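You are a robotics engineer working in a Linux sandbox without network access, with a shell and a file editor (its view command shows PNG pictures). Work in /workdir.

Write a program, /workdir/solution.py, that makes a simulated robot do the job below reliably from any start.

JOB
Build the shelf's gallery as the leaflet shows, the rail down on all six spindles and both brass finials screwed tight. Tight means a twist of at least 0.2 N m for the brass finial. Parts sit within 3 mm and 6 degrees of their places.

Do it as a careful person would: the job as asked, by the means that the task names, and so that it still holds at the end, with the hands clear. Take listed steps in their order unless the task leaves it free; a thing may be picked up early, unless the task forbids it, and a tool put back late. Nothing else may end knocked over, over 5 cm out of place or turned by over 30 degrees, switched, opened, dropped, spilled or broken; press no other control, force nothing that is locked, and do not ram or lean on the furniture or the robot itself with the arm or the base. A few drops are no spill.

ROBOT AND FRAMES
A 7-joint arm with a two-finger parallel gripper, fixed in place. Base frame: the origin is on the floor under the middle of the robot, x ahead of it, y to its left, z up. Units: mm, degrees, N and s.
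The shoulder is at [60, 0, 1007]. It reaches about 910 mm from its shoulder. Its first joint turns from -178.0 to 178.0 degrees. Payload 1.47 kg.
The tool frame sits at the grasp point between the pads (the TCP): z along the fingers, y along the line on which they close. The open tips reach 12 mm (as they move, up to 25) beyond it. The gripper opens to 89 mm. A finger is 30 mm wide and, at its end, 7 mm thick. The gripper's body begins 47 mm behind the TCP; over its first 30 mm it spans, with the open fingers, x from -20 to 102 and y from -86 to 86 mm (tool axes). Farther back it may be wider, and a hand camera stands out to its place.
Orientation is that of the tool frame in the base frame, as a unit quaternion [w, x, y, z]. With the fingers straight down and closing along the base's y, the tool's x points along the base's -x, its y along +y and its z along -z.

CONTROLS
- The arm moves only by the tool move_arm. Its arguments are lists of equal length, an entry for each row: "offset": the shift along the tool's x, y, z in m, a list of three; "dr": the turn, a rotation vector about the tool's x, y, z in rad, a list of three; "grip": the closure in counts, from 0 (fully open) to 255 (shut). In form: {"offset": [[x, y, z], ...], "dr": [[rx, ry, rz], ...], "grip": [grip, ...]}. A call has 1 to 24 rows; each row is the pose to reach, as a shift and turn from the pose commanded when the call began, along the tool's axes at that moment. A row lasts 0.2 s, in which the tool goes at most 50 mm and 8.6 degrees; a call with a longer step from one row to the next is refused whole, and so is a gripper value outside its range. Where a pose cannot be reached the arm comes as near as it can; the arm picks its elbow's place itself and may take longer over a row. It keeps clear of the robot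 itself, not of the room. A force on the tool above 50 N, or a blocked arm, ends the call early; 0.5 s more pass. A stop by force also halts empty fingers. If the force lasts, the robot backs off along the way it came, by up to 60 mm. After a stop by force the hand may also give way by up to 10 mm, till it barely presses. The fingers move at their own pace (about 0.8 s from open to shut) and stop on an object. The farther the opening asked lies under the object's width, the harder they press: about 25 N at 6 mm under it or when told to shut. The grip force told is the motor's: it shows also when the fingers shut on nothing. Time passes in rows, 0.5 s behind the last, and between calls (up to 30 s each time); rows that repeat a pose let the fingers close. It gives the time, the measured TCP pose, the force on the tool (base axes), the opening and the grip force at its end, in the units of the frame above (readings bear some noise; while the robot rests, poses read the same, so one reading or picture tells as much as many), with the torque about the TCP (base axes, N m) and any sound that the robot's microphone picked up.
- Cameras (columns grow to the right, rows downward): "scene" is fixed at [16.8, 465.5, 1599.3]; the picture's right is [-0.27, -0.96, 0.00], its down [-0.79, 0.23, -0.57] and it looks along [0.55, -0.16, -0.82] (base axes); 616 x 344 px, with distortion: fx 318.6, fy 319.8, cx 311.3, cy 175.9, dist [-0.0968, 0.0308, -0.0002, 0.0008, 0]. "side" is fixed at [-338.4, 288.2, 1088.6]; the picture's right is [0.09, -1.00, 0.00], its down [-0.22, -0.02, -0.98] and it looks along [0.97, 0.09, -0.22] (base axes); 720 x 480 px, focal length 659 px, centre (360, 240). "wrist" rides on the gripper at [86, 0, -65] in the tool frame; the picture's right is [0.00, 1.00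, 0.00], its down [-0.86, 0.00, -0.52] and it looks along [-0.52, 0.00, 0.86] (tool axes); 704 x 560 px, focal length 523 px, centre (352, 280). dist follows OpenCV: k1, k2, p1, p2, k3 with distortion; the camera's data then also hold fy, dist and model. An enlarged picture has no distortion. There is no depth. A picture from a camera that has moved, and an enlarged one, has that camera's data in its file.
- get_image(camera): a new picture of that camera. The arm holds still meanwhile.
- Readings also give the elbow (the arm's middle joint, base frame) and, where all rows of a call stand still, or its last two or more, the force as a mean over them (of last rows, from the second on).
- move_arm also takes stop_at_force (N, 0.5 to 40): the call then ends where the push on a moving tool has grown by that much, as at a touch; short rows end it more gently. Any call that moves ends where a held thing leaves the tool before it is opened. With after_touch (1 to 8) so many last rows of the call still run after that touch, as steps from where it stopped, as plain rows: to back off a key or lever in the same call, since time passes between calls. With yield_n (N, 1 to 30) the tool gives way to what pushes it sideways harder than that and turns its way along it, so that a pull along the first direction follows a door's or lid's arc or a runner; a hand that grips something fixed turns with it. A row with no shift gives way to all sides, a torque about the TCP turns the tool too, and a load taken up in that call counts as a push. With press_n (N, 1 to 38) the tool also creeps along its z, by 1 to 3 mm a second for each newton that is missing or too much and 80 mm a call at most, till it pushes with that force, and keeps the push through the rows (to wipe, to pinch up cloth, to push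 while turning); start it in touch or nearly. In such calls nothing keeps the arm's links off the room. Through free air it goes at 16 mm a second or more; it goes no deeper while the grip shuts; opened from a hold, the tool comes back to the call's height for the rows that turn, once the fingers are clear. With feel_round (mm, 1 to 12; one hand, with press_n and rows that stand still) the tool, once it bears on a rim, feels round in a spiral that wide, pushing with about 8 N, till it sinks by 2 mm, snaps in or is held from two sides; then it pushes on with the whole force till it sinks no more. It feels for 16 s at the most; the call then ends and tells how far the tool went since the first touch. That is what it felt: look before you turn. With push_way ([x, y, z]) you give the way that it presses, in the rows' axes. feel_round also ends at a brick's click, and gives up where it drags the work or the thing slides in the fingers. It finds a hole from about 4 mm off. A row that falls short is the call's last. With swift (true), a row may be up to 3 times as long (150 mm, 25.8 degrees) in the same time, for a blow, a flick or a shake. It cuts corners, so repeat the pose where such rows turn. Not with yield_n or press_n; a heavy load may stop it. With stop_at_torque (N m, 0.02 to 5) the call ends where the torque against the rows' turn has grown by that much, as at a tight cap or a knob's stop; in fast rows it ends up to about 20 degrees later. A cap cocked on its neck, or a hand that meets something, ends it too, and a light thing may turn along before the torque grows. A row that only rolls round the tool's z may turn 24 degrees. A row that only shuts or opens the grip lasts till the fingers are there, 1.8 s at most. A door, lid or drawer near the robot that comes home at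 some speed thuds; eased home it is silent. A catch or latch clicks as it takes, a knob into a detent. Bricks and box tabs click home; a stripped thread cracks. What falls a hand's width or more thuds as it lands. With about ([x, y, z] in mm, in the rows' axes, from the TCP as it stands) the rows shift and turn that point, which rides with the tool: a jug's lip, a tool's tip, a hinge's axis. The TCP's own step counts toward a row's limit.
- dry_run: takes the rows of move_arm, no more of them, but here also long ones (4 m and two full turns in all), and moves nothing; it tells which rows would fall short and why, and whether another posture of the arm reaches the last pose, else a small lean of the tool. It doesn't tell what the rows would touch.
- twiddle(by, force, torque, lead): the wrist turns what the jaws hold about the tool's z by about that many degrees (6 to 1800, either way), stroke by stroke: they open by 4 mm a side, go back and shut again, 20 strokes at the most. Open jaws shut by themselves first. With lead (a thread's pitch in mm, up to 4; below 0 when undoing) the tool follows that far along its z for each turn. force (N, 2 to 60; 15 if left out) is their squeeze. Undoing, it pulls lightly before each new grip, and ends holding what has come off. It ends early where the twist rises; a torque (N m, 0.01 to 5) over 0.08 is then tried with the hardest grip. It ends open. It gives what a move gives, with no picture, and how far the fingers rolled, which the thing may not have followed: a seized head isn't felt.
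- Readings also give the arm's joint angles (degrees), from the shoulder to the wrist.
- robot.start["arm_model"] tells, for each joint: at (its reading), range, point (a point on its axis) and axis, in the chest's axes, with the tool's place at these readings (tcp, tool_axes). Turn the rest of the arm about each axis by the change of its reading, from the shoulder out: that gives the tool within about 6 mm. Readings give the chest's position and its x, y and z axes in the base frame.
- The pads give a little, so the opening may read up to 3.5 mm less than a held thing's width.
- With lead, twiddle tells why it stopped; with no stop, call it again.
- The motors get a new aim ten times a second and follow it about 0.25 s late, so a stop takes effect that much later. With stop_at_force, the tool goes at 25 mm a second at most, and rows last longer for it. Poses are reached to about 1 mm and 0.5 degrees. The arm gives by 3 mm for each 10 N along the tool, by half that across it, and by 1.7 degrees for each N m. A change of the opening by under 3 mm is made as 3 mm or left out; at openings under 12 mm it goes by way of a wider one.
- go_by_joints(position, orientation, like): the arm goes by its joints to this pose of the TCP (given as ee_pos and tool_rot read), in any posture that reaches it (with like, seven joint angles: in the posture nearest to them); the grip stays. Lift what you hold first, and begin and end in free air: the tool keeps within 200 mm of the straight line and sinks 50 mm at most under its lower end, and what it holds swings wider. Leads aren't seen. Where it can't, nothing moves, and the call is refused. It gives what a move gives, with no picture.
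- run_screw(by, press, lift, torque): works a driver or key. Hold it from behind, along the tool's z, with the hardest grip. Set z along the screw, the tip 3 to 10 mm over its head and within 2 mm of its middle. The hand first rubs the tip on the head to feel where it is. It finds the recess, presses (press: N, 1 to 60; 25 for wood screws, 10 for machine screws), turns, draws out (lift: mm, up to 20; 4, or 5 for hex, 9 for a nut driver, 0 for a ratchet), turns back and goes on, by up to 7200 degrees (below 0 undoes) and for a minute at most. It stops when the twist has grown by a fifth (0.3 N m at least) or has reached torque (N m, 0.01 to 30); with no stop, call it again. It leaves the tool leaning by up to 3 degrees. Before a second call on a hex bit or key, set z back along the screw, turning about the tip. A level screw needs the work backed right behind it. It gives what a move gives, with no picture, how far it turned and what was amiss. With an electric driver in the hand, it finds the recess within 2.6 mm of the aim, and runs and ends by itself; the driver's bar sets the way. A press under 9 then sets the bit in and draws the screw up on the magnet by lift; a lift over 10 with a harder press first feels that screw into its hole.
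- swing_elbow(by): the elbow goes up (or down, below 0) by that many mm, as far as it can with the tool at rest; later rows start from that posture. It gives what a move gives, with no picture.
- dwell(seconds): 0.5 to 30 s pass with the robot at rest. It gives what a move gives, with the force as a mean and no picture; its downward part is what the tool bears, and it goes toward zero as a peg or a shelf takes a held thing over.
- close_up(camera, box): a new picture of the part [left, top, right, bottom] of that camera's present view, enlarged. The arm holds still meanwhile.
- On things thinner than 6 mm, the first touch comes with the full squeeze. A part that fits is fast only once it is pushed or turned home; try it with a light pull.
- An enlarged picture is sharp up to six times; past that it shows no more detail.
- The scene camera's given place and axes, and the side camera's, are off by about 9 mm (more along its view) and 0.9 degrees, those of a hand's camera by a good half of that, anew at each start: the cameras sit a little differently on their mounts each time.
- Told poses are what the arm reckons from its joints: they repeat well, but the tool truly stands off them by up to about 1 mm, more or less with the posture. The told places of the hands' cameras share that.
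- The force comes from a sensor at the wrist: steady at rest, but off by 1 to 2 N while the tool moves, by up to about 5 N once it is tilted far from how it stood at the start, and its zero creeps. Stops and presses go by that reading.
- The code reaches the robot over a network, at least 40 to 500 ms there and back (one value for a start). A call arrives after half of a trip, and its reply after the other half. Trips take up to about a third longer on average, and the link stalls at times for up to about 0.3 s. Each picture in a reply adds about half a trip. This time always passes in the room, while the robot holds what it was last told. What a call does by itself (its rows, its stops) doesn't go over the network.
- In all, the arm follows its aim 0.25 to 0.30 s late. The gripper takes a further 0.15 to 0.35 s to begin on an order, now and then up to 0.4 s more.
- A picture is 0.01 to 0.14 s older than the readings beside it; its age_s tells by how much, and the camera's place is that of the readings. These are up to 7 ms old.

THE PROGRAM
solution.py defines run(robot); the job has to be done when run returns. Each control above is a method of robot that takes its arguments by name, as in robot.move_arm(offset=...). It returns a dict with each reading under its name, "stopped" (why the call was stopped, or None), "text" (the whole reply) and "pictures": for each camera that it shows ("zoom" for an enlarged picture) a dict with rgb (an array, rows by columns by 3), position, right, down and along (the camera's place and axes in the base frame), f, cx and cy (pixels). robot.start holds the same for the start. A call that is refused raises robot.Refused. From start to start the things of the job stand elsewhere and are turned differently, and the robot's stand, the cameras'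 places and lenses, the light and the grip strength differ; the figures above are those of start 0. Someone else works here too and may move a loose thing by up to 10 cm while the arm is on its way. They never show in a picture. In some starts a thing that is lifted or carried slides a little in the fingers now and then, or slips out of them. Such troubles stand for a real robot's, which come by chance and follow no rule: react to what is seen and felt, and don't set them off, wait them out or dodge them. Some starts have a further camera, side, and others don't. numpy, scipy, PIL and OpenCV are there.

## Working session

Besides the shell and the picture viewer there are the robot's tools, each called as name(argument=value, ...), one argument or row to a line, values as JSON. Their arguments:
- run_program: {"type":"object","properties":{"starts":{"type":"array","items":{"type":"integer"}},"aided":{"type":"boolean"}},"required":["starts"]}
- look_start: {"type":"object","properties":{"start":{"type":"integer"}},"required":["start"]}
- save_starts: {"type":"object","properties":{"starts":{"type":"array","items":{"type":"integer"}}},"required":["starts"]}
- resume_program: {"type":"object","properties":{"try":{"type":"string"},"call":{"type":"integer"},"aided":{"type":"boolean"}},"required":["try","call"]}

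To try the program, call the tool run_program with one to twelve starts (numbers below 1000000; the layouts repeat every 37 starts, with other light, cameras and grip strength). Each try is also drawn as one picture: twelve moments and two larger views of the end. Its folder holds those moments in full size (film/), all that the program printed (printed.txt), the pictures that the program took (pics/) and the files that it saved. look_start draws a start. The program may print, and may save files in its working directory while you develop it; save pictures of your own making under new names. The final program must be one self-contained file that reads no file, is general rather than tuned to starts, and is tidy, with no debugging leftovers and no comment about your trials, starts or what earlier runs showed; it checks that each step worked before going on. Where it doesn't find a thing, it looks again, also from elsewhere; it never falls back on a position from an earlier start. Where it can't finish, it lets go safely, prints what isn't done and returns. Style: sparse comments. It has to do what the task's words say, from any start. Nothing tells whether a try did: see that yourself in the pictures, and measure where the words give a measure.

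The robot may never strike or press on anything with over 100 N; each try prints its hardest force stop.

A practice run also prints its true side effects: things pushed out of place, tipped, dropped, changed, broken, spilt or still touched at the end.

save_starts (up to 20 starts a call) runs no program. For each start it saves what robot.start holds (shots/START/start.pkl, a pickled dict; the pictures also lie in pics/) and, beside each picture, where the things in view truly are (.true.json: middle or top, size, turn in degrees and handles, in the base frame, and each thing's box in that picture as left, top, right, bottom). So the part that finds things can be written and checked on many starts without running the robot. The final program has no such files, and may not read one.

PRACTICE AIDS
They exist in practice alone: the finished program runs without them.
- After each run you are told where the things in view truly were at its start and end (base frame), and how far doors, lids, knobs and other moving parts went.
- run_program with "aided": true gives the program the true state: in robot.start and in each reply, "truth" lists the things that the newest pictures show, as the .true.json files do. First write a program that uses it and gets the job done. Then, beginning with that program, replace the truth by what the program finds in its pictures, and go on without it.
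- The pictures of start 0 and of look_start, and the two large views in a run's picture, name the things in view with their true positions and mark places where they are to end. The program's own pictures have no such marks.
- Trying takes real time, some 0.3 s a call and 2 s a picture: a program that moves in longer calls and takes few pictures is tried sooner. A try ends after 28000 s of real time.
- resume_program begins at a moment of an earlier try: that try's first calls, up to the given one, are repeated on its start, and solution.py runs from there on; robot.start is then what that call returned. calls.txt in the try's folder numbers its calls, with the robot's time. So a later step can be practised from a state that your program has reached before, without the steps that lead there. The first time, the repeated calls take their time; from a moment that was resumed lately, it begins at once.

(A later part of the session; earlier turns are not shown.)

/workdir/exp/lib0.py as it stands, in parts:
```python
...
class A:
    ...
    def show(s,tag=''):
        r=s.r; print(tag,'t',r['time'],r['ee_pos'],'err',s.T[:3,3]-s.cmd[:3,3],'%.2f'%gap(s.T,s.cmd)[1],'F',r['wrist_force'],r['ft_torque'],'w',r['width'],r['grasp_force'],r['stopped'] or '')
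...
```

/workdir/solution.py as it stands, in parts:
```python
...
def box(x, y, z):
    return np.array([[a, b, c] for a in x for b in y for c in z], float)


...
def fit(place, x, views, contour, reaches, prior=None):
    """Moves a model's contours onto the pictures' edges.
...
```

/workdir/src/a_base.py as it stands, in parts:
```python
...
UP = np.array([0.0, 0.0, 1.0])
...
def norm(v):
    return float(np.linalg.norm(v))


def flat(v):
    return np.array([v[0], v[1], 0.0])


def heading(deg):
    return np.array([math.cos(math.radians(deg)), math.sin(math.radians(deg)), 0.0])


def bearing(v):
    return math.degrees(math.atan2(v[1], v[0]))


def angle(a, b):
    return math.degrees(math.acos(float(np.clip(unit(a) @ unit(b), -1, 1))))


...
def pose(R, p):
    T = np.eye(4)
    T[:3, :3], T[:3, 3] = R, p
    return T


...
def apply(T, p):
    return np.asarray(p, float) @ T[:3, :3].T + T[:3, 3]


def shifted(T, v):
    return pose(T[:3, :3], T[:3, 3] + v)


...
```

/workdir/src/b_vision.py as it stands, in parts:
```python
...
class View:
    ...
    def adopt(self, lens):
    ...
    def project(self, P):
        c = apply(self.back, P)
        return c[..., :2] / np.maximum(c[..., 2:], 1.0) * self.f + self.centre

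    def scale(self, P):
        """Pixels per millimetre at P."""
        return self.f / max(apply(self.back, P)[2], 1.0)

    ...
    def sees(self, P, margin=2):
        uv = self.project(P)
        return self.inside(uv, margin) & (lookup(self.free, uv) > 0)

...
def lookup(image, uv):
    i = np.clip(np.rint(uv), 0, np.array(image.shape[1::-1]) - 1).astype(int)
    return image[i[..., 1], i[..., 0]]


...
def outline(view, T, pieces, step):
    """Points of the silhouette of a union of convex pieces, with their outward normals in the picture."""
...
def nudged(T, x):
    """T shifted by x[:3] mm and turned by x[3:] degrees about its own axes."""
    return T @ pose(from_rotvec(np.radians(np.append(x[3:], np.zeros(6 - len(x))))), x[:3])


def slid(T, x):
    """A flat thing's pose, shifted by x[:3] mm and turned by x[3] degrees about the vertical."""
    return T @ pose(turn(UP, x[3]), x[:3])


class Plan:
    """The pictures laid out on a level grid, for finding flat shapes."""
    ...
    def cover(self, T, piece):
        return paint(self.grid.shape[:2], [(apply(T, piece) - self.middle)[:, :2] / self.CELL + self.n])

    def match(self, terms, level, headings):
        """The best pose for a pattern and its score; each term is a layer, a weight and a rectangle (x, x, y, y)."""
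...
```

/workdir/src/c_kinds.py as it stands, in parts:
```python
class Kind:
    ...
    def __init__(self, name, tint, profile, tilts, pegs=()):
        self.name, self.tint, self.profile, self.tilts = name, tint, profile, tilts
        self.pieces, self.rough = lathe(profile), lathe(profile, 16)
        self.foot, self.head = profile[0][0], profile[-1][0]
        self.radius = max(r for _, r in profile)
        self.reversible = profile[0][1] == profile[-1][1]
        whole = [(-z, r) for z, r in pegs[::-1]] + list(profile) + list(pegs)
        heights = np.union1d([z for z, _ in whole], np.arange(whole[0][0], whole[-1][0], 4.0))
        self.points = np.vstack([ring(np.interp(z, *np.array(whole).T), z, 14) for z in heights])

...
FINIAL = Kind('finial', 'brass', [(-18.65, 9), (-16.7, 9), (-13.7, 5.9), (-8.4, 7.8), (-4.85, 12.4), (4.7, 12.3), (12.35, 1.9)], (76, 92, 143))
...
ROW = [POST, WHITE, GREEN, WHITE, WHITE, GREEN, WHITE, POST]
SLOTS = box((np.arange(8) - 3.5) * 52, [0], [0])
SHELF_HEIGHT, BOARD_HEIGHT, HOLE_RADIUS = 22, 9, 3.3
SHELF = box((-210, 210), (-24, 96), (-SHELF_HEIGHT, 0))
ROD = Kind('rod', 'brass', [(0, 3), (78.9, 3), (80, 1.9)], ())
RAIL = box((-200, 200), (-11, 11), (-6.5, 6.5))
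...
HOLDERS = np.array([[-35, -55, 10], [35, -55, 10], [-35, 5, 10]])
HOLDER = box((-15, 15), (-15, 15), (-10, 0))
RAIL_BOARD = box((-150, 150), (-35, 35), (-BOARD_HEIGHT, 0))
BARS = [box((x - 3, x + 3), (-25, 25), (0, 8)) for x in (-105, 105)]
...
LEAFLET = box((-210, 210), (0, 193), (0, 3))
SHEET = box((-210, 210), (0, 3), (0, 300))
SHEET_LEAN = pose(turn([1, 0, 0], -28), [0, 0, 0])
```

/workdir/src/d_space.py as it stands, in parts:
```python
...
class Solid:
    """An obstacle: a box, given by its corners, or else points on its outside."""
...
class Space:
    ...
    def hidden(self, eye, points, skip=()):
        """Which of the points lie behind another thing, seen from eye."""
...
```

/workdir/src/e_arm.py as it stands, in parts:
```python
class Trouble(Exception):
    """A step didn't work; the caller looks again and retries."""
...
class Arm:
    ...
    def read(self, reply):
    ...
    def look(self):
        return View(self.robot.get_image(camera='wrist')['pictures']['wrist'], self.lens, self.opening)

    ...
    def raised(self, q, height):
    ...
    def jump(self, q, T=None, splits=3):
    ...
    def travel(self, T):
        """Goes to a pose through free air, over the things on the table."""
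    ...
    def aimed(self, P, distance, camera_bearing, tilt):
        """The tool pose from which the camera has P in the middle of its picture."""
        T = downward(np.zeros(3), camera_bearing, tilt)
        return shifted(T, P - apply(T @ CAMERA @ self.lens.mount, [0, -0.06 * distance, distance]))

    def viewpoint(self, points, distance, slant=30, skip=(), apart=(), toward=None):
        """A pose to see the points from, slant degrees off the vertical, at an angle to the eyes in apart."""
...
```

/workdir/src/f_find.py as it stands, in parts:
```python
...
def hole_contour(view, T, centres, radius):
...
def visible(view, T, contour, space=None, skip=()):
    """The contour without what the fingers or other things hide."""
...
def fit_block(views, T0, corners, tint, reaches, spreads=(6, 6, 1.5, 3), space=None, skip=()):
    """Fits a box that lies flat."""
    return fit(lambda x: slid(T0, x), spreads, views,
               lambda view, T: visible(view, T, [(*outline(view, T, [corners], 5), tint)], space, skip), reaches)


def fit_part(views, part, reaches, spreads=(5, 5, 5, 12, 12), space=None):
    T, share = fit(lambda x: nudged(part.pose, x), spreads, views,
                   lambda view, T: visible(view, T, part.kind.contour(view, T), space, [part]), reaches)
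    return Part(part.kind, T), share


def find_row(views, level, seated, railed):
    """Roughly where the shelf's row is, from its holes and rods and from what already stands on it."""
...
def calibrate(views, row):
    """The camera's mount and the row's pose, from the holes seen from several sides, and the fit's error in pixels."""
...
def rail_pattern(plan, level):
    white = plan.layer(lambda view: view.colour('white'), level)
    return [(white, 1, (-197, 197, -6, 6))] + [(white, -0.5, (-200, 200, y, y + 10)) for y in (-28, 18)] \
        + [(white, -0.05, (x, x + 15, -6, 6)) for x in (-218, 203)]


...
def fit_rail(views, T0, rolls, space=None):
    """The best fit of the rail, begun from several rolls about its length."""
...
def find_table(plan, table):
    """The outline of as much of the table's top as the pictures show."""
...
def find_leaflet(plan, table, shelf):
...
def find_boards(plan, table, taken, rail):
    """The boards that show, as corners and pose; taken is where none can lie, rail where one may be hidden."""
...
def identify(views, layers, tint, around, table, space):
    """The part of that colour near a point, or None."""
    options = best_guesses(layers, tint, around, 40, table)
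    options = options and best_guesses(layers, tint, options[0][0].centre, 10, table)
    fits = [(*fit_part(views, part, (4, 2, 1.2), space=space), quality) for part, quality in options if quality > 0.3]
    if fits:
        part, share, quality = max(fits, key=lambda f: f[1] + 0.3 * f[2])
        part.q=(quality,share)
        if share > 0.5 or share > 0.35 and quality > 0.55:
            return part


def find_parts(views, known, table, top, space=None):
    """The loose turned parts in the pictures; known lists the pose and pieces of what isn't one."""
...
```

```bash
cd /workdir; sed -i 's/if share > 0.5 or share > 0.35 and quality > 0.55:/if share > (0.38 if tint == '"'brass'"' else 0.5):/' src/f_find.py
cat > src/g_scene.py <<'E'


class Scene:
    """Where the things are, kept up to date from wrist pictures, and how far the gallery is built."""

    def __init__(self, arm):
        self.arm, self.space = arm, arm.space
        self.shelf = self.rail = self.leaflet = self.top = None
        self.parts, self.boards = [], []
        self.seated, self.capped, self.railed = set(), set(), False

    def slot(self, k, height=0):
        return self.shelf @ pose(np.eye(3), SLOTS[k] + height * UP)

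    def place_of(self, k):
        """Where the middle of the spindle or post of a slot belongs."""
        return self.slot(k, -ROW[k].foot)

    def rail_place(self):
        return shifted(self.shelf, (RAIL_LEVEL + RAIL[:, 2].max()) * UP)

    def finial_place(self, k):
        return self.slot(k, RAIL_LEVEL + np.ptp(RAIL[:, 2]) - FINIAL.foot)

    def missing(self, kind):
        """How many parts of a kind should lie about, less those that are known."""
        needed = 2 - len(self.capped) if kind is FINIAL else sum(ROW[k] is kind for k in range(8) if k not in self.seated)
        return needed - sum(part.kind is kind for part in self.parts)

    def fixtures(self):
        """Name, pose and shape of all but the loose turned parts; a shape is a box's corners or a kind."""
        out = [('shelf', self.shelf, SHELF)] + [(('rod', k), self.slot(k), ROD) for k in (0, 7)]
        out += [(('seated', k), self.place_of(k), ROW[k]) for k in self.seated]
        out += [(('finial', k), self.finial_place(k), FINIAL) for k in self.capped]
        if self.railed or self.rail is not None:
            out.append(('rail', self.rail_place() if self.railed else self.rail, RAIL))
        if self.leaflet is not None:
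            out += [('leaflet', self.leaflet, LEAFLET), ('sheet', self.leaflet @ SHEET_LEAN, SHEET)]
        for i, (corners, T) in enumerate(self.boards):
            blocks = BARS if corners is RAIL_BOARD else [HOLDER + p for p in HOLDERS]
            out += [(('board', i, j), T, block) for j, block in enumerate([corners] + blocks)]
        return out

    def furnish(self):
        things = self.fixtures() + [(part, part.pose, part.kind) for part in self.parts]
        self.space.solids = {name: Solid(T, shape.points if isinstance(shape, Kind) else shape) for name, T, shape in things}

    def sweep(self, middle, stations):
        """Pictures from high up; a station is a radius and a bearing from middle."""
        views = []
        for radius, offset in stations:
            P = flat(self.arm.model.shoulder) + radius * heading(middle + offset) + self.space.table * UP
            self.arm.travel(self.arm.aimed(P, 450, middle + offset, 35 if radius > 600 else 25))
            views.append(self.arm.look())
        return views

    def overview(self, wide=False):
        stations = [(490, d) for d in (-38, -13, 13, 38)] + [(690, d) for d in (46, 23, 0, -23, -46)]
        if wide:
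            stations = ([(530, d) for d in (-65, -45, -25, 0, 25, 45, 65)] + [(730, d) for d in (68, 52, 36, 18, -18, -36, -52, -68)]
                        + [(400, d) for d in (-40, 0, 40)])
        return self.sweep(bearing(self.shelf[:3, 3] - self.arm.model.shoulder), stations)

    def begin(self):
        """Finds the shelf, learns the camera's mount and the table's height on it, and finds the rest."""
        arm, lens = self.arm, self.arm.lens
        camera = arm.robot.start['pictures']['scene']
        eye, ray = np.array(camera['position']), np.array(camera['along'])
        middle = bearing(eye + ray * (self.space.table - eye[2]) / ray[2] - arm.model.shoulder)
        arm.jump(arm.raised(arm.q, self.space.table + 320))
        views = []
        for station in [(radius, d) for radius in (530, 690) for d in (10, -10, 30, -30, 50, -50, 75, -75)]:
            views += self.sweep(middle, [station])
            self.shelf, score = find_row(views, self.space.table + SHELF_HEIGHT, (), False)
            if score > 0.8:
                break
        else:
            raise Trouble('the shelf is nowhere to be seen')
        wide = self.overview()
        self.shelf, _ = find_row(wide, self.shelf[2, 3], (), False)
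        strip = apply(self.shelf, box(range(-160, 161, 8), (-14, 14), [0]))
        lens.pine = np.median(np.vstack([lookup(v.logs, v.project(strip))[v.sees(strip)] for v in wide]), 0)
        for view in wide:
            view.adopt(lens)
        self.leaflet = find_leaflet(Plan(wide, self.space.table), self.space.table, self.shelf)
        self.furnish()
        close = []
        out = bearing(self.shelf[:3, 1] * np.sign(self.shelf[:3, 1] @ (self.shelf[:3, 3] - arm.model.shoulder)))
        for x, swing, tilt in ((0, -90, 0), (-100, 0, 0), (0, 0, 35), (100, 0, 0), (0, 90, 0)):
            arm.travel(arm.aimed(self.shelf[:3, 3] + x * heading(out + 90), 270, out + swing, tilt))
            close.append(arm.look())
        mount, row, error = calibrate(close, self.shelf)
        if error > 1.2:
            raise Trouble('the pictures of the shelf do not agree')
        lens.mount = lens.mount @ np.linalg.solve(lens.mount, mount)
        self.space.table = row[2, 3] - SHELF_HEIGHT
        for view in wide + close:
            view.adopt(lens)
        self.shelf = max((slid(row, [0, 0, 0, deg]) for deg in (0, 180)), key=lambda T: fit_block(close, T, SHELF, 'pine', (2, 1))[1])
        self.top = find_table(Plan(wide, self.space.table), self.space.table)
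        self.take_stock(wide)

    def survey(self, wide=False):
        """Looks over the whole table again."""
        views = self.overview(wide)
        if not self.track_shelf(views):
            row, _ = find_row(views, self.space.table + SHELF_HEIGHT, self.seated, self.railed)
            row = row if row[:3, 0] @ self.shelf[:3, 0] > 0 else slid(row, [0, 0, 0, 180])
            self.shelf, self.space.solids = row, {}
            if not self.track_shelf(views):
                raise Trouble('the shelf is not to be found')
        self.take_stock(views)

    def take_stock(self, views):
        table = self.space.table
        plan = Plan(views, table)
        self.leaflet = find_leaflet(plan, table, self.shelf)
        taken = plan.cover(self.shelf, SHELF) | (1 - plan.cover(np.eye(4), np.column_stack([self.top, np.zeros(4)])))
        if self.leaflet is not None:
            taken |= plan.cover(self.leaflet, LEAFLET * [1.3, 2, 1])
        self.rail = None
        if not self.railed:
            rough = max((plan.match(rail_pattern(plan, z), z, range(180)) for z in (table + 10, table + 28)), key=lambda m: m[1])
            rail, share = fit_rail(views, rough[0], (0, 45, 90, 135))
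            self.rail = rail if rough[1] > 0.5 and share > 0.5 else None
        self.boards = find_boards(plan, table, taken, 0 * taken if self.rail is None else plan.cover(self.rail, RAIL * [1, 1.3, 1]))
        self.parts = []
        self.find_loose(views)
        self.boards = [(corners, T if corners is RAIL_BOARD else self.board_way(views, T)) for corners, T in self.boards]
        self.furnish()

    def board_way(self, views, T):
        """A spindle board's pose, turned so that its holders are where spindles stand or holes show."""
        def signs(T):
            holes = apply(T, HOLDERS)
            standing = sum(any(norm(flat(p.centre - P)) < 8 and p.kind.pegged for p in self.parts) for P in holes)
            dark = [lookup(cv2.dilate(v.spots(v.scale(P)), np.ones((7, 7))), v.project(P)) for v in views for P in holes if v.sees(P)]
            return standing + 3 * np.mean(dark or [0])
        return max((T, slid(T, [0, 0, 0, 180])), key=signs)

    def find_loose(self, views):
        """Renews the loose parts that the pictures cover."""
        known = [(T, shape.rough if isinstance(shape, Kind) else [shape]) for name, T, shape in self.fixtures()
                 if name != 'shelf' and name[0] != 'board']
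        found = find_parts(views, known, self.space.table, self.top)

        def covered(part):
            points = apply(part.pose, part.kind.points[::9])
            return sum(v.sees(points).all() and self.space.hidden(v.eye, points, [part]).mean() < 0.3 for v in views) >= 2

        def same(a, b):
            return norm(a.centre - b.centre) < 18 and a.kind.tint == b.kind.tint

        kept = [old for old in self.parts if not covered(old) and not any(same(old, new) and covered(new) for new in found)]
        self.parts = kept + [new for new in found if not any(same(old, new) for old in kept) and (covered(new) or len(views) > 4)]
        self.furnish()

    def shelf_contour(self, view, T):
        free = [SLOTS[k] for k in range(1, 7) if k not in self.seated]
        contour = [(*outline(view, T, [SHELF], 5), 'pine'), hole_contour(view, T, [] if self.railed else free, HOLE_RADIUS)]
        for k in (0, 7):
            if k not in self.capped:
                foot = RAIL_LEVEL + 13 if self.railed else RAIL_LEVEL if k in self.seated else 0
                points, normals = outline(view, T, [p + SLOTS[k] for p in ROD.pieces], 1.5)
                contour.append((points[points[:, 2] > foot + 1], normals[points[:, 2] > foot + 1], 'brass'))
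        return visible(view, T, contour, self.space, ['shelf', ('rod', 0), ('rod', 7)])

    def track_shelf(self, views):
        """Refines the shelf's pose; False if it isn't near where it was."""
        start = pose(self.shelf[:3, :3], [*self.shelf[:2, 3], self.space.table + SHELF_HEIGHT])
        T, share = fit(lambda x: slid(start, x), (3, 3, 0.5, 0.7), views, self.shelf_contour, (4, 2, 1, 0.7))
        self.q=share
        if share > 0.55:
            self.shelf = T
            self.furnish()
        return share > 0.55

    def close_views(self, points, distance, skip, count=2, slant=30):
        views = []
        for _ in range(count):
            self.arm.travel(self.arm.viewpoint(points, distance, slant, skip, [v.eye for v in views]))
            views.append(self.arm.look())
        return views

    def inspect(self, part):
        """The part as it shows from close by, with what stands round it."""
        views = self.close_views(apply(part.pose, part.kind.points[::15]), 220, [part])
        self.find_loose(views)
        near = [p for p in self.parts if p.kind is part.kind and norm(p.centre - part.centre) < 45]
        if not near:
            raise Trouble('the %s is not where it was' % part.kind.name)
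        part = min(near, key=lambda p: norm(p.centre - part.centre))
        part.pose = fit_part(views, part, (1.5, 0.8, 0.5), space=self.space)[0].pose
        self.furnish()
        return part

    def inspect_rail(self):
        """Measures the rail from both sides at both ends, and turns its z away from its blind holes."""
        views = []
        ends = sorted((-130, 130), key=lambda x: norm(apply(self.rail, [x, 0, 0]) - self.arm.pose[:3, 3]))
        out = bearing(np.cross(UP, self.rail[:3, 0]) * np.sign(np.cross(UP, self.rail[:3, 0]) @ (self.rail[:3, 3] - self.arm.model.shoulder)))
        for x, tilts in zip(ends, ((-5, 62), (62, -5))):
            for tilt in tilts:
                self.arm.travel(self.arm.aimed(apply(self.rail, [x, 0, 0]), 260, out, tilt))
                views.append(self.arm.look())
        rail, share = fit_rail(views, self.rail, (0, 45, 90, 135), self.space)
        if share < 0.6 or norm(rail[:3, 3] - self.rail[:3, 3]) > 15:
            raise Trouble('the rail is not where it was')
        darkness = {1: [], -1: []}
        for view in views:
            spots = cv2.dilate(view.spots(view.scale(rail[:3, 3])), np.ones((5, 5)))
            for side in darkness:
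                for P in apply(rail, SLOTS[1:-1] + [0, 0, side * 6.5]):
                    if angle(view.eye - P, side * rail[:3, 2]) < 65 and view.sees(P, 8) and not self.space.hidden(view.eye, P[None], ['rail'])[0]:
                        darkness[side].append(lookup(spots, view.project(P)))
        side = max(darkness, key=lambda s: len(darkness[s]))
        self.q=(share,{k:np.round(v,2) for k,v in darkness.items()})
        if len(darkness[side]) < 3:
            raise Trouble('the faces of the rail do not show')
        holed = np.median(darkness[side]) > 0.12
        self.rail = nudged(rail, [0, 0, 0, 180]) if holed == (side > 0) else rail
        self.furnish()
E
python3 - <<'E'
s=open('/workdir/src/c_kinds.py').read()
s=s.replace("        self.reversible =","        self.pegged = bool(pegs)\n        self.reversible =")
s=s.replace("SHELF_HEIGHT, BOARD_HEIGHT, HOLE_RADIUS = 22, 9, 3.3","SHELF_HEIGHT, BOARD_HEIGHT, HOLE_RADIUS, RAIL_LEVEL = 22, 9, 3.3, 57")
open('/workdir/src/c_kinds.py','w').write(s)
E
```

```text
(no output)
```

```bash
cd /workdir && ls -la . src exp && wc -l src/*.py && cat src/a_base.py src/c_kinds.py
```

```text
.:
total 108
drwxr-xr-x  9 agent agent  4096 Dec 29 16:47 .
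drwxr-xr-x 22 root  root   4096 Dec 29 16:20 ..
drwxr-xr-x  2 agent agent  4096 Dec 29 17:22 exp
-rw-r--r--  1 agent agent   663 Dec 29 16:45 mont.py
drwxr-xr-x  2 agent agent  4096 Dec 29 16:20 pics
drwxr-xr-x 23 agent agent  4096 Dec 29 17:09 runs
drwxr-xr-x 42 agent agent  4096 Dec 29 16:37 shots
-rw-r--r--  1 agent agent 61403 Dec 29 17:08 solution.py
drwxr-xr-x  2 agent agent  4096 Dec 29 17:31 src
drwxr-xr-x  3 agent agent  4096 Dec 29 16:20 start0
-rw-r--r--  1 agent agent   321 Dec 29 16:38 tr.py
drwxr-xr-x  2 agent agent  4096 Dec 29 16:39 v

exp:
total 88
drwxr-xr-x 2 agent agent  4096 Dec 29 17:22 .
drwxr-xr-x 9 agent agent  4096 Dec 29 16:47 ..
-rw-r--r-- 1 agent agent  4010 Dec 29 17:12 ba.pkl
-rw-r--r-- 1 agent agent  1420 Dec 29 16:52 ba.py
-rw-r--r-- 1 agent agent   236 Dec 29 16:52 ba0.pkl
-rw-r--r-- 1 agent agent   677 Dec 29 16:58 dev.py
-rw-r--r-- 1 agent agent  1115 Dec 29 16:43 e1.py
-rw-r--r-- 1 agent agent  1582 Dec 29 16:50 e2.py
-rw-r--r-- 1 agent agent  1391 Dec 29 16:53 e3.py
-rw-r--r-- 1 agent agent  2286 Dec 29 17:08 e4.py
-rw-r--r-- 1 agent agent   408 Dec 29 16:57 fing.py
-rw-r--r-- 1 agent agent  3742 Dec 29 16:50 lib0.py
-rw-r--r-- 1 agent agent  1575 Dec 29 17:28 t_survey.py
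-rw-r--r-- 1 agent agent 28694 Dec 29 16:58 truth_tab.py
-rw-r--r-- 1 agent agent  1503 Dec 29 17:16 vlib.py

src:
total 84
drwxr-xr-x 2 agent agent  4096 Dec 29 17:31 .
drwxr-xr-x 9 agent agent  4096 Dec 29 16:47 ..
-rw-r--r-- 1 agent agent  5329 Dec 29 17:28 a_base.py
-rw-r--r-- 1 agent agent 12907 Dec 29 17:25 b_vision.py
-rw-r--r-- 1 agent agent  2614 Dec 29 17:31 c_kinds.py
-rw-r--r-- 1 agent agent  4572 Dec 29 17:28 d_space.py
-rw-r--r-- 1 agent agent  9908 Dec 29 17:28 e_arm.py
-rw-r--r-- 1 agent agent 13252 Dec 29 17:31 f_find.py
-rw-r--r-- 1 agent agent 12245 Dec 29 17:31 g_scene.py
  158 src/a_base.py
  281 src/b_vision.py
   46 src/c_kinds.py
   94 src/d_space.py
  212 src/e_arm.py
  264 src/f_find.py
  222 src/g_scene.py
 1277 total
import math

import cv2
import numpy as np
from scipy.optimize import least_squares
from scipy.spatial.distance import cdist
from scipy.spatial.transform import Rotation

UP = np.array([0.0, 0.0, 1.0])


def unit(v):
    v = np.asarray(v, float)
    return v / (np.linalg.norm(v, axis=-1, keepdims=True) + 1e-12)


def norm(v):
    return float(np.linalg.norm(v))


def flat(v):
    return np.array([v[0], v[1], 0.0])


def heading(deg):
    return np.array([math.cos(math.radians(deg)), math.sin(math.radians(deg)), 0.0])


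def bearing(v):
    return math.degrees(math.atan2(v[1], v[0]))


def angle(a, b):
    return math.degrees(math.acos(float(np.clip(unit(a) @ unit(b), -1, 1))))


def turn(axis, deg):
    return Rotation.from_rotvec(unit(axis) * math.radians(deg)).as_matrix()


def rotvec(R):
    return Rotation.from_matrix(R).as_rotvec()


def from_rotvec(v):
    return Rotation.from_rotvec(v).as_matrix()


def align(a, b):
    """The smallest turn that takes direction a to b."""
    c = np.cross(unit(a), unit(b))
    return turn(c if norm(c) > 1e-9 else across(a), angle(a, b))


def across(a):
    return unit(np.cross(a, [1, 0, 0] if abs(unit(a)[0]) < 0.9 else [0, 1, 0]))


def pose(R, p):
    T = np.eye(4)
    T[:3, :3], T[:3, 3] = R, p
    return T


def inv(T):
    return pose(T[:3, :3].T, -T[:3, :3].T @ T[:3, 3])


def apply(T, p):
    return np.asarray(p, float) @ T[:3, :3].T + T[:3, 3]


def shifted(T, v):
    return pose(T[:3, :3], T[:3, 3] + v)


def turned(T, R, about):
    return pose(R @ T[:3, :3], about + R @ (T[:3, 3] - about))


def frame(z, y):
    z = unit(z)
    y = unit(y - (y @ z) * z)
    return np.column_stack([np.cross(y, z), y, z])


def blend(A, B, t):
    return pose(A[:3, :3] @ from_rotvec(t * rotvec(A[:3, :3].T @ B[:3, :3])), A[:3, 3] + t * (B[:3, 3] - A[:3, 3]))


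def gap(A, B):
    return norm(A[:3, 3] - B[:3, 3]), math.degrees(norm(rotvec(A[:3, :3].T @ B[:3, :3])))


class Kinematics:
    """Closed-form kinematics of the arm; the last joint's angle spans its redundancy."""
    LINKS = [(0, 0, 0), (0, -90, 0), (0, 90, 293), (52.5, 90, 0), (77.5, 90, 342.5), (0, 90, 0), (76, -90, 247)]

    def __init__(self, start):
        model = start['arm_model']
        self.shoulder = np.array(start['chest position']) + model['point'][0]
        self.low, self.high = np.array(model['range'], float).T

    def frames(self, q):
        q = np.radians(np.atleast_2d(q) * [1, 1, 1, -1, 1, 1, 1] + [0, 0, 0, 180, 0, 0, 0])
        T = np.tile(pose(np.eye(3), self.shoulder), (len(q), 1, 1))
        out = []
        for i, (a, alpha, d) in enumerate(self.LINKS):
            c, s = np.cos(q[:, i]), np.sin(q[:, i])
            ca, sa = math.cos(math.radians(alpha)), math.sin(math.radians(alpha))
            M = np.zeros((len(q), 4, 4))
            M[:, 0, 0], M[:, 0, 1], M[:, 0, 3] = c, -s, a
            M[:, 1, 0], M[:, 1, 1], M[:, 1, 2], M[:, 1, 3] = s * ca, c * ca, -sa, -sa * d
            M[:, 2, 0], M[:, 2, 1], M[:, 2, 2], M[:, 2, 3] = s * sa, c * sa, ca, ca * d
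            M[:, 3, 3] = 1
            T = T @ M
            out.append(T)
        return np.stack(out, 1)

    def postures(self, T, q7=None):
        q7 = np.radians(np.arange(-170, 171, 5.0) if q7 is None else q7)
        R, z7 = T[:3, :3], T[:3, 2]
        x6 = np.outer(np.cos(q7), R[:, 0]) - np.outer(np.sin(q7), R[:, 1])
        z6 = np.cross(x6, z7)
        W = T[:3, 3] - 247 * z7 - 76 * x6 - self.shoulder
        L = np.linalg.norm(W, axis=1)
        l1, l2 = math.hypot(293, 52.5), math.hypot(342.5, 77.5)
        b1, b2 = math.atan2(52.5, 293), math.atan2(77.5, 342.5)
        ok = (L < l1 + l2 - 0.5) & (L > 200)
        q7, x6, z6, W, L = q7[ok], x6[ok], z6[ok], W[ok], L[ok]
        w = W / L[:, None]
        at_wrist = np.arccos((L * L + l2 * l2 - l1 * l1) / (2 * L * l2))
        at_shoulder = np.arccos((L * L + l1 * l1 - l2 * l2) / (2 * L * l1))
        q4 = math.pi - at_wrist - at_shoulder - b1 - b2
        e1 = unit(z6 - np.sum(z6 * w, 1)[:, None] * w)
        e2 = np.cross(w, e1)
        g = at_wrist + b2
        c = np.sum(z6 * w, 1) / np.tan(g) / (np.sum(z6 * e1, 1) + 1e-12)
        out = []
        for sign in (1, -1):
            n = c[:, None] * e1 + sign * np.sqrt(np.clip(1 - c * c, 0, 1))[:, None] * e2
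            z5 = np.cos(g)[:, None] * w - np.sin(g)[:, None] * n
            h = (at_shoulder + b1)[:, None]
            z3, x3 = np.cos(h) * w + np.sin(h) * n, np.sin(h) * w - np.cos(h) * n
            z4 = np.cross(x3, z3)
            x4 = np.cos(q4)[:, None] * x3 + np.sin(q4)[:, None] * z3
            x5 = np.cross(z5, z6)
            q5 = np.arctan2(np.sum(np.cross(x4, x5) * z5, 1), np.sum(x4 * x5, 1))
            q6 = np.arctan2(np.sum(np.cross(x5, x6) * z6, 1), np.sum(x5 * x6, 1))
            for flip in (1, -1):
                q2 = flip * np.arccos(np.clip(z3[:, 2], -1, 1))
                q1 = np.arctan2(flip * z3[:, 1], flip * z3[:, 0])
                z2 = np.column_stack([-np.sin(q1), np.cos(q1), 0 * q1])
                x2 = np.cross(z2, z3)
                q3 = np.arctan2(np.sum(np.cross(x2, x3) * z3, 1), np.sum(x2 * x3, 1))
                out.append(np.degrees(np.column_stack([q1, q2, q3, math.pi - q4, q5, q6, q7]))[np.abs(c) <= 1])
        q = np.vstack(out)
        return q[np.all((q > self.low + 3) & (q < self.high - 3), 1)]


class Kind:
    """A turned part: its colour, its painted profile as (z, radius), and the tilts in which it lies at rest."""

    def __init__(self, name, tint, profile, tilts, pegs=()):
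        self.name, self.tint, self.profile, self.tilts = name, tint, profile, tilts
        self.pieces, self.rough = lathe(profile), lathe(profile, 16)
        self.foot, self.head = profile[0][0], profile[-1][0]
        self.radius = max(r for _, r in profile)
        self.pegged = bool(pegs)
        self.reversible = profile[0][1] == profile[-1][1]
        whole = [(-z, r) for z, r in pegs[::-1]] + list(profile) + list(pegs)
        heights = np.union1d([z for z, _ in whole], np.arange(whole[0][0], whole[-1][0], 4.0))
        self.points = np.vstack([ring(np.interp(z, *np.array(whole).T), z, 14) for z in heights])

    def resting_height(self, tilt):
        return -min(z * math.cos(math.radians(tilt)) - r * math.sin(math.radians(tilt)) for z, r in self.profile)

    def contour(self, view, T):
        return [(*outline(view, T, self.pieces, max(1.0, 2.5 / view.scale(T[:3, 3]))), self.tint)]


SPINDLE = mirrored([(5.1, 7.95), (14.9, 4.75), (18.3, 6.6), (21.7, 4.3), (23.65, 7.5), (28.5, 7.5)])
PEGS = [(28.6, 3), (34, 3), (36.5, 1.5)]
WHITE = Kind('white spindle', 'white', SPINDLE, (90,), PEGS)
GREEN = Kind('green spindle', 'green', SPINDLE, (90,), PEGS)
POST = Kind('post', 'green', mirrored([(5.4, 11.5), (9.55, 8.6), (13.5, 10.55), (17.5, 8.55), (20.55, 12), (28.5, 12)]), (90,))
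FINIAL = Kind('finial', 'brass', [(-18.65, 9), (-16.7, 9), (-13.7, 5.9), (-8.4, 7.8), (-4.85, 12.4), (4.7, 12.3), (12.35, 1.9)], (76, 92, 143))

# The shelf's frame lies on its top, in the middle of the row, with y toward its free side.
ROW = [POST, WHITE, GREEN, WHITE, WHITE, GREEN, WHITE, POST]
SLOTS = box((np.arange(8) - 3.5) * 52, [0], [0])
SHELF_HEIGHT, BOARD_HEIGHT, HOLE_RADIUS, RAIL_LEVEL = 22, 9, 3.3, 57
SHELF = box((-210, 210), (-24, 96), (-SHELF_HEIGHT, 0))
ROD = Kind('rod', 'brass', [(0, 3), (78.9, 3), (80, 1.9)], ())
RAIL = box((-200, 200), (-11, 11), (-6.5, 6.5))
SPINDLE_BOARD = box((-75, 75), (-100, 100), (-BOARD_HEIGHT, 0))
HOLDERS = np.array([[-35, -55, 10], [35, -55, 10], [-35, 5, 10]])
HOLDER = box((-15, 15), (-15, 15), (-10, 0))
RAIL_BOARD = box((-150, 150), (-35, 35), (-BOARD_HEIGHT, 0))
BARS = [box((x - 3, x + 3), (-25, 25), (0, 8)) for x in (-105, 105)]
# The leaflet's frame lies on the table, in the middle of its front edge; the sheet leans back.
LEAFLET = box((-210, 210), (0, 193), (0, 3))
SHEET = box((-210, 210), (0, 3), (0, 300))
SHEET_LEAN = pose(turn([1, 0, 0], -28), [0, 0, 0])
```

```bash
cd /workdir && cat src/b_vision.py
```

```text
CAMERA = pose(frame([-0.517, 0, 0.856], [-0.856, 0, -0.517]), [86, 0, -64.3])


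class Lens:
    """What is learnt about the wrist camera: the error of its mount and how pine looks to it."""

    def __init__(self):
        self.mount = np.eye(4)
        self.pine = np.log([167, 142, 110]).astype(np.float32)


class View:
    """A wrist picture with its camera."""

    def __init__(self, picture, lens, opening):
        u, _, v = np.linalg.svd(np.column_stack([picture['right'], picture['down'], picture['along']]))
        self.told = pose(u @ v, picture['position'])
        self.tool = self.told @ inv(CAMERA)
        self.f = float(picture['f'])
        self.centre = np.array([picture['cx'], picture['cy']]) - 0.5
        self.rgb = np.asarray(picture['rgb'])
        self.size = np.array(self.rgb.shape[1::-1])
        self.opening = opening
        self.logs = np.log(cv2.GaussianBlur(self.rgb.astype(np.float32), (0, 0), 0.8) + 12)
        self.adopt(lens)

    def adopt(self, lens):
        self.pose = self.told @ lens.mount
        self.back = inv(self.pose)
        self.eye = self.pose[:3, 3]
        self.pine = lens.pine
        self.maps = {}
        fingers = silhouette(self, self.tool, finger_pieces(self.opening))
        self.free = 1 - cv2.dilate(fingers, np.ones((2 * int(0.005 * self.f) + 1,) * 2, np.uint8))

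    def project(self, P):
        c = apply(self.back, P)
        return c[..., :2] / np.maximum(c[..., 2:], 1.0) * self.f + self.centre

    def scale(self, P):
        """Pixels per millimetre at P."""
        return self.f / max(apply(self.back, P)[2], 1.0)

    def on_level(self, uv, z):
        uv = np.asarray(uv, float)
        ray = np.concatenate([(uv - self.centre) / self.f, np.ones(uv.shape[:-1] + (1,))], -1) @ self.pose[:3, :3].T
        return self.eye + ray * ((z - self.eye[2]) / np.minimum(ray[..., 2:], -1e-3))

    def inside(self, uv, margin=0):
        return np.all((uv >= margin) & (uv <= self.size - 1 - margin), -1)

    def sees(self, P, margin=2):
        uv = self.project(P)
        return self.inside(uv, margin) & (lookup(self.free, uv) > 0)

    def colour(self, name):
        """From 0 to 1, how much each pixel has that colour."""
        if not self.maps:
            red, light, blue = cv2.split(self.logs - self.pine)
            red, blue = red - light, blue - light
            green = np.minimum(ramp(-red - 0.8 * blue, 0.1, 0.24), ramp(-red, 0.1, 0.18)) * ramp(light, -1.3, -1)
            brass = ramp(0.7 * red - blue, 0.15, 0.33)
            gleam = ramp(light, 0.15, 0.3) * ramp(red - blue, -0.4, -0.25)
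            brass = np.maximum(brass, gleam * cv2.morphologyEx(brass, cv2.MORPH_CLOSE, np.ones((21, 21), np.uint8)))
            white = ramp(blue - red + 0.25 * light, 0.15, 0.3) * ramp(light, -0.7, -0.3) * (1 - np.maximum(green, brass))
            grey = ramp(-cv2.blur(red + 0.3 * blue, (3, 3)), -0.03, 0.06)
            plain = ramp(light, -1.2, -0.9) * (1 - np.maximum(np.maximum(white, green), brass))
            self.maps = {'green': green, 'brass': brass, 'white': white, 'grey': grey * plain, 'brown': (1 - grey) * plain}
        return self.maps[name]

    def spots(self, scale):
        """How much darker each pixel is than what lies round it, for spots as small as a hole."""
        kernel = cv2.getStructuringElement(cv2.MORPH_RECT, (int(11 * scale) | 1,) * 2)
        return cv2.morphologyEx(self.logs.mean(2), cv2.MORPH_BLACKHAT, kernel)


def ramp(x, low, high):
    return np.clip((x - low) / (high - low), 0, 1)


def lookup(image, uv):
    i = np.clip(np.rint(uv), 0, np.array(image.shape[1::-1]) - 1).astype(int)
    return image[i[..., 1], i[..., 0]]


def sample(image, uv):
    uv = np.asarray(uv, np.float32)
    return cv2.remap(image, uv[..., 0], uv[..., 1], cv2.INTER_LINEAR, borderMode=cv2.BORDER_REPLICATE)


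def paint(shape, outlines):
    mask = np.zeros(shape, np.uint8)
    for uv in outlines:
        cv2.fillConvexPoly(mask, cv2.convexHull(np.clip(uv * 16, -2e5, 2e5).astype(np.int32)), 1, cv2.LINE_8, 4)
    return mask


def silhouette(view, T, pieces):
    return paint(view.rgb.shape[:2], [view.project(apply(T, p)) for p in pieces])


def box(x, y, z):
    return np.array([[a, b, c] for a in x for b in y for c in z], float)


def ring(r, z, n=48):
    t = np.arange(n) * 2 * math.pi / n
    return np.column_stack([r * np.cos(t), r * np.sin(t), np.full(n, z)])


def lathe(profile, n=48):
    return [np.vstack([ring(r0, z0, n), ring(r1, z1, n)]) for (z0, r0), (z1, r1) in zip(profile, profile[1:]) if z1 > z0]


def mirrored(half):
    return [(-z, r) for z, r in half[::-1]] + half


def tip_reach(opening):
    """How far the finger tips stand beyond the TCP."""
    return math.sqrt(55.0 ** 2 - (opening / 2 - 8.8) ** 2) - 29.7


def finger_pieces(opening):
    pieces = [box((-15.2, 15.2), (0, 7), (-39, 0)), box((-8, 8), (7, 14), (-39, -7)),
              box((-15, 15), (1, 21), (-60, -36)), box((-12, 12), (5, 36), (-70, -50))]
    return [(p + [0, opening / 2, tip_reach(opening)]) * [1, side, 1] for side in (1, -1) for p in pieces]


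def outline(view, T, pieces, step):
    """Points of the silhouette of a union of convex pieces, with their outward normals in the picture."""
    shapes = [view.project(apply(T, p)) for p in pieces]
    points, normals = [], []
    for piece, uv in zip(pieces, shapes):
        i = cv2.convexHull(uv.astype(np.float32), returnPoints=False, clockwise=False)[:, 0]
        j = np.roll(i, -1)
        length = np.linalg.norm(piece[j] - piece[i], axis=1) + 1e-9
        total = np.concatenate([[0], np.cumsum(length)])
        s = np.arange(step / 2, total[-1], step)
        k = np.searchsorted(total, s) - 1
        t = ((s - total[k]) / length[k])[:, None]
        points.append(piece[i[k]] * (1 - t) + piece[j[k]] * t)
        normals.append(unit(uv[j] - uv[i])[k][:, ::-1] * [1, -1])
    points, normals = np.vstack(points), np.vstack(normals)
    uv = view.project(apply(T, points))
    keep = view.inside(uv, 4)
    if len(pieces) > 1:
        mask = paint(view.rgb.shape[:2], shapes)
        keep &= (lookup(mask, uv + 1.8 * normals) == 0) & (lookup(mask, uv + 3.5 * normals) == 0)
    return points[keep], normals[keep]


# Weights on log R, G, B that rise from the surroundings into a thing of that colour.
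TINTS = {'green': (-3.0, 3.6, -0.6), 'brass': (0.6, 0.6, -1.2), 'white': (-1.2, 0.0, 1.7), 'dark': (-0.6, -0.3, 0.0),
         'grey': (-3.0, 4.5, -1.2), 'pine': (0.3, 1.2, -1.2)}


def find_edges(view, uv, normals, tint, reach):
    """For each point, the offset along its normal to the best edge, and that edge's strength."""
    t = np.arange(-math.ceil(reach) - 3, math.ceil(reach) + 4, 1.0)
    line = uv[:, None] + t[None, :, None] * normals[:, None]
    side = normals[:, None, ::-1] * [1.0, -1.0]
    logs = sum(sample(view.logs, line + k * side) for k in (-1, 0, 1)) / 3
    drop = (logs[:, :-4] + 2 * logs[:, 1:-3] - 2 * logs[:, 3:-1] - logs[:, 4:]) / 3
    signed = drop @ TINTS[tint]
    strength = np.maximum(signed, 0) + 0.15 * np.linalg.norm(drop, axis=2) * (signed > -0.02)
    strength[:, 1:-1] *= (strength[:, 1:-1] >= strength[:, :-2]) & (strength[:, 1:-1] >= strength[:, 2:])
    t, strength = t[3:-3], strength[:, 1:-1]
    best = np.argmax(np.sqrt(strength) * np.exp(-0.25 * (t / reach) ** 2), 1)
    # The lens blurs in linear light, so that is where the edge is halfway.
    offset, span = t[best], np.arange(-3, 3.1, 0.5)
    for _ in range(2):
        line = uv[:, None] + (offset[:, None] + span)[..., None] * normals[:, None]
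        light = sum(sample(view.rgb, line + k * side).astype(float) ** 2.2 for k in (-1, 0, 1))
        inner, outer = light[:, :2].mean(1), light[:, -2:].mean(1)
        way = (inner - outer) / (inner + outer + 1) ** 2
        share = np.einsum('ijk,ik->ij', light - outer[:, None], way) / (np.sum((inner - outer) * way, 1)[:, None] + 1e-12)
        offset = offset + np.clip(np.clip(share[:, 1:-1], -0.1, 1.1).sum(1) * 0.5 - 2.75, -1, 1)
    return offset, strength[np.arange(len(uv)), best]


def fit(place, spreads, views, contour, reaches):
    """Moves a model's contours onto the pictures' edges.

    place(x) is the model's pose and spreads the range expected of x; contour(view, T) lists
    (points, normals, tint); reaches are the search ranges in mm. Returns the pose and the
    share of the contour that lies on an edge.
    """
    x = np.zeros(len(spreads))
    prior = np.diag(1 / np.square(np.array(spreads, float)))
    for reach in list(reaches) + [None]:
        T = place(x)
        nearby = [T] + [place(x + d) for d in np.eye(len(x)) * 1e-3]
        misses, slopes, weights, hits = [], [], [], []
        for view in views:
            for points, normals, tint in contour(view, T):
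                if len(points) < 3:
                    continue
                uv = np.array([view.project(apply(M, points)) for M in nearby])
                scale = view.scale(apply(T, points.mean(0)))
                pixels = max((reach or reaches[-1]) * scale, 2.0)
                offset, strength = find_edges(view, uv[0], normals, tint, pixels)
                spread = max(0.3 * pixels, 0.6)
                misses.append(offset / spread)
                slopes.append(np.sum((uv[1:] - uv[0]) * normals, 2).T / 1e-3 / spread)
                weights.append(0.3 * ramp(strength, 0.02, 0.1))
                hits.append((np.abs(offset) < max(1.0, 0.35 * scale)) & (strength > 0.03))
        if not hits:
            return T, 0.0
        if reach is None:
            return T, np.concatenate(hits).sum() / max(sum(map(len, hits)), 12)
        r, J, weight = np.concatenate(misses), np.vstack(slopes), np.concatenate(weights)
        move = np.zeros(len(x))
        for soft in (4.0, 3.0, 2.0, 1.6, 1.6):
            w = weight / (1 + ((J @ move - r) / soft) ** 2) ** 2
            move = np.linalg.solve(J.T @ (J * w[:, None]) + prior, J.T @ (w * r) - prior @ x)
        x += move


def nudged(T, x):
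    """T shifted by x[:3] mm and turned by x[3:] degrees about its own axes."""
    return T @ pose(from_rotvec(np.radians(np.append(x[3:], np.zeros(6 - len(x))))), x[:3])


def slid(T, x):
    """A flat thing's pose, shifted by x[:3] mm and turned by x[3] degrees about the vertical."""
    return T @ pose(turn(UP, x[3]), x[:3])


class Plan:
    """The pictures laid out on a level grid, for finding flat shapes."""
    CELL = 2.5

    def __init__(self, views, level):
        feet = np.array([v.on_level(v.centre, level) for v in views])
        self.middle = (feet.min(0) + feet.max(0)) / 2
        self.n = int((np.linalg.norm(feet - self.middle, axis=1).max() + 330) / self.CELL)
        span = np.arange(-self.n, self.n + 1) * self.CELL
        self.grid = np.stack(np.meshgrid(span, span, [0]), -1)[:, :, 0] + flat(self.middle)
        self.views = views

    def layer(self, image_of, level):
        """The mean of what the pictures show at that level; 0 where none sees it."""
        total, count = np.zeros((2,) + self.grid.shape[:2], np.float32)
        for view in self.views:
            uv = view.project(self.grid + level * UP)
            seen = sample(view.free, uv) * view.inside(uv, 2)
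            total += seen * sample(image_of(view), uv)
            count += seen
        return total / np.maximum(count, 1)

    def cover(self, T, piece):
        return paint(self.grid.shape[:2], [(apply(T, piece) - self.middle)[:, :2] / self.CELL + self.n])

    def match(self, terms, level, headings):
        """The best pose for a pattern and its score; each term is a layer, a weight and a rectangle (x, x, y, y)."""
        size, pad = 2 * self.n + 1, 100
        best = (None, -math.inf)
        for deg in headings:
            M = cv2.getRotationMatrix2D((self.n, self.n), float(deg), 1) + [[0, 0, pad], [0, 0, pad]]
            sums, score = {}, 0
            for layer, weight, rectangle in terms:
                if id(layer) not in sums:
                    sums[id(layer)] = cv2.integral(cv2.warpAffine(layer, M, (size + 2 * pad,) * 2), sdepth=cv2.CV_32F)
                x0, x1, y0, y1 = (int(math.floor(v / self.CELL + 1)) + pad for v in rectangle)
                S = sums[id(layer)]
                strip = S[y1:y1 + size] - S[y0:y0 + size]
                score = score + (strip[:, x1:x1 + size] - strip[:, x0:x0 + size]) * (weight / (x1 - x0) / (y1 - y0))
            _, top, _, (i, j) = cv2.minMaxLoc(score)
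            if top > best[1]:
                R = turn(UP, deg)
                best = (pose(R, flat(self.middle) + R @ [i - self.n, j - self.n, 0] * self.CELL + level * UP), top)
        return best


def surround(layer, weight, x, y, width):
    """Pattern terms for the four strips round a rectangle."""
    return [(layer, weight / 4, r) for r in ((-x - width, -x, -y, y), (x, x + width, -y, y),
                                             (-x, x, -y - width, -y), (-x, x, y, y + width))]
```

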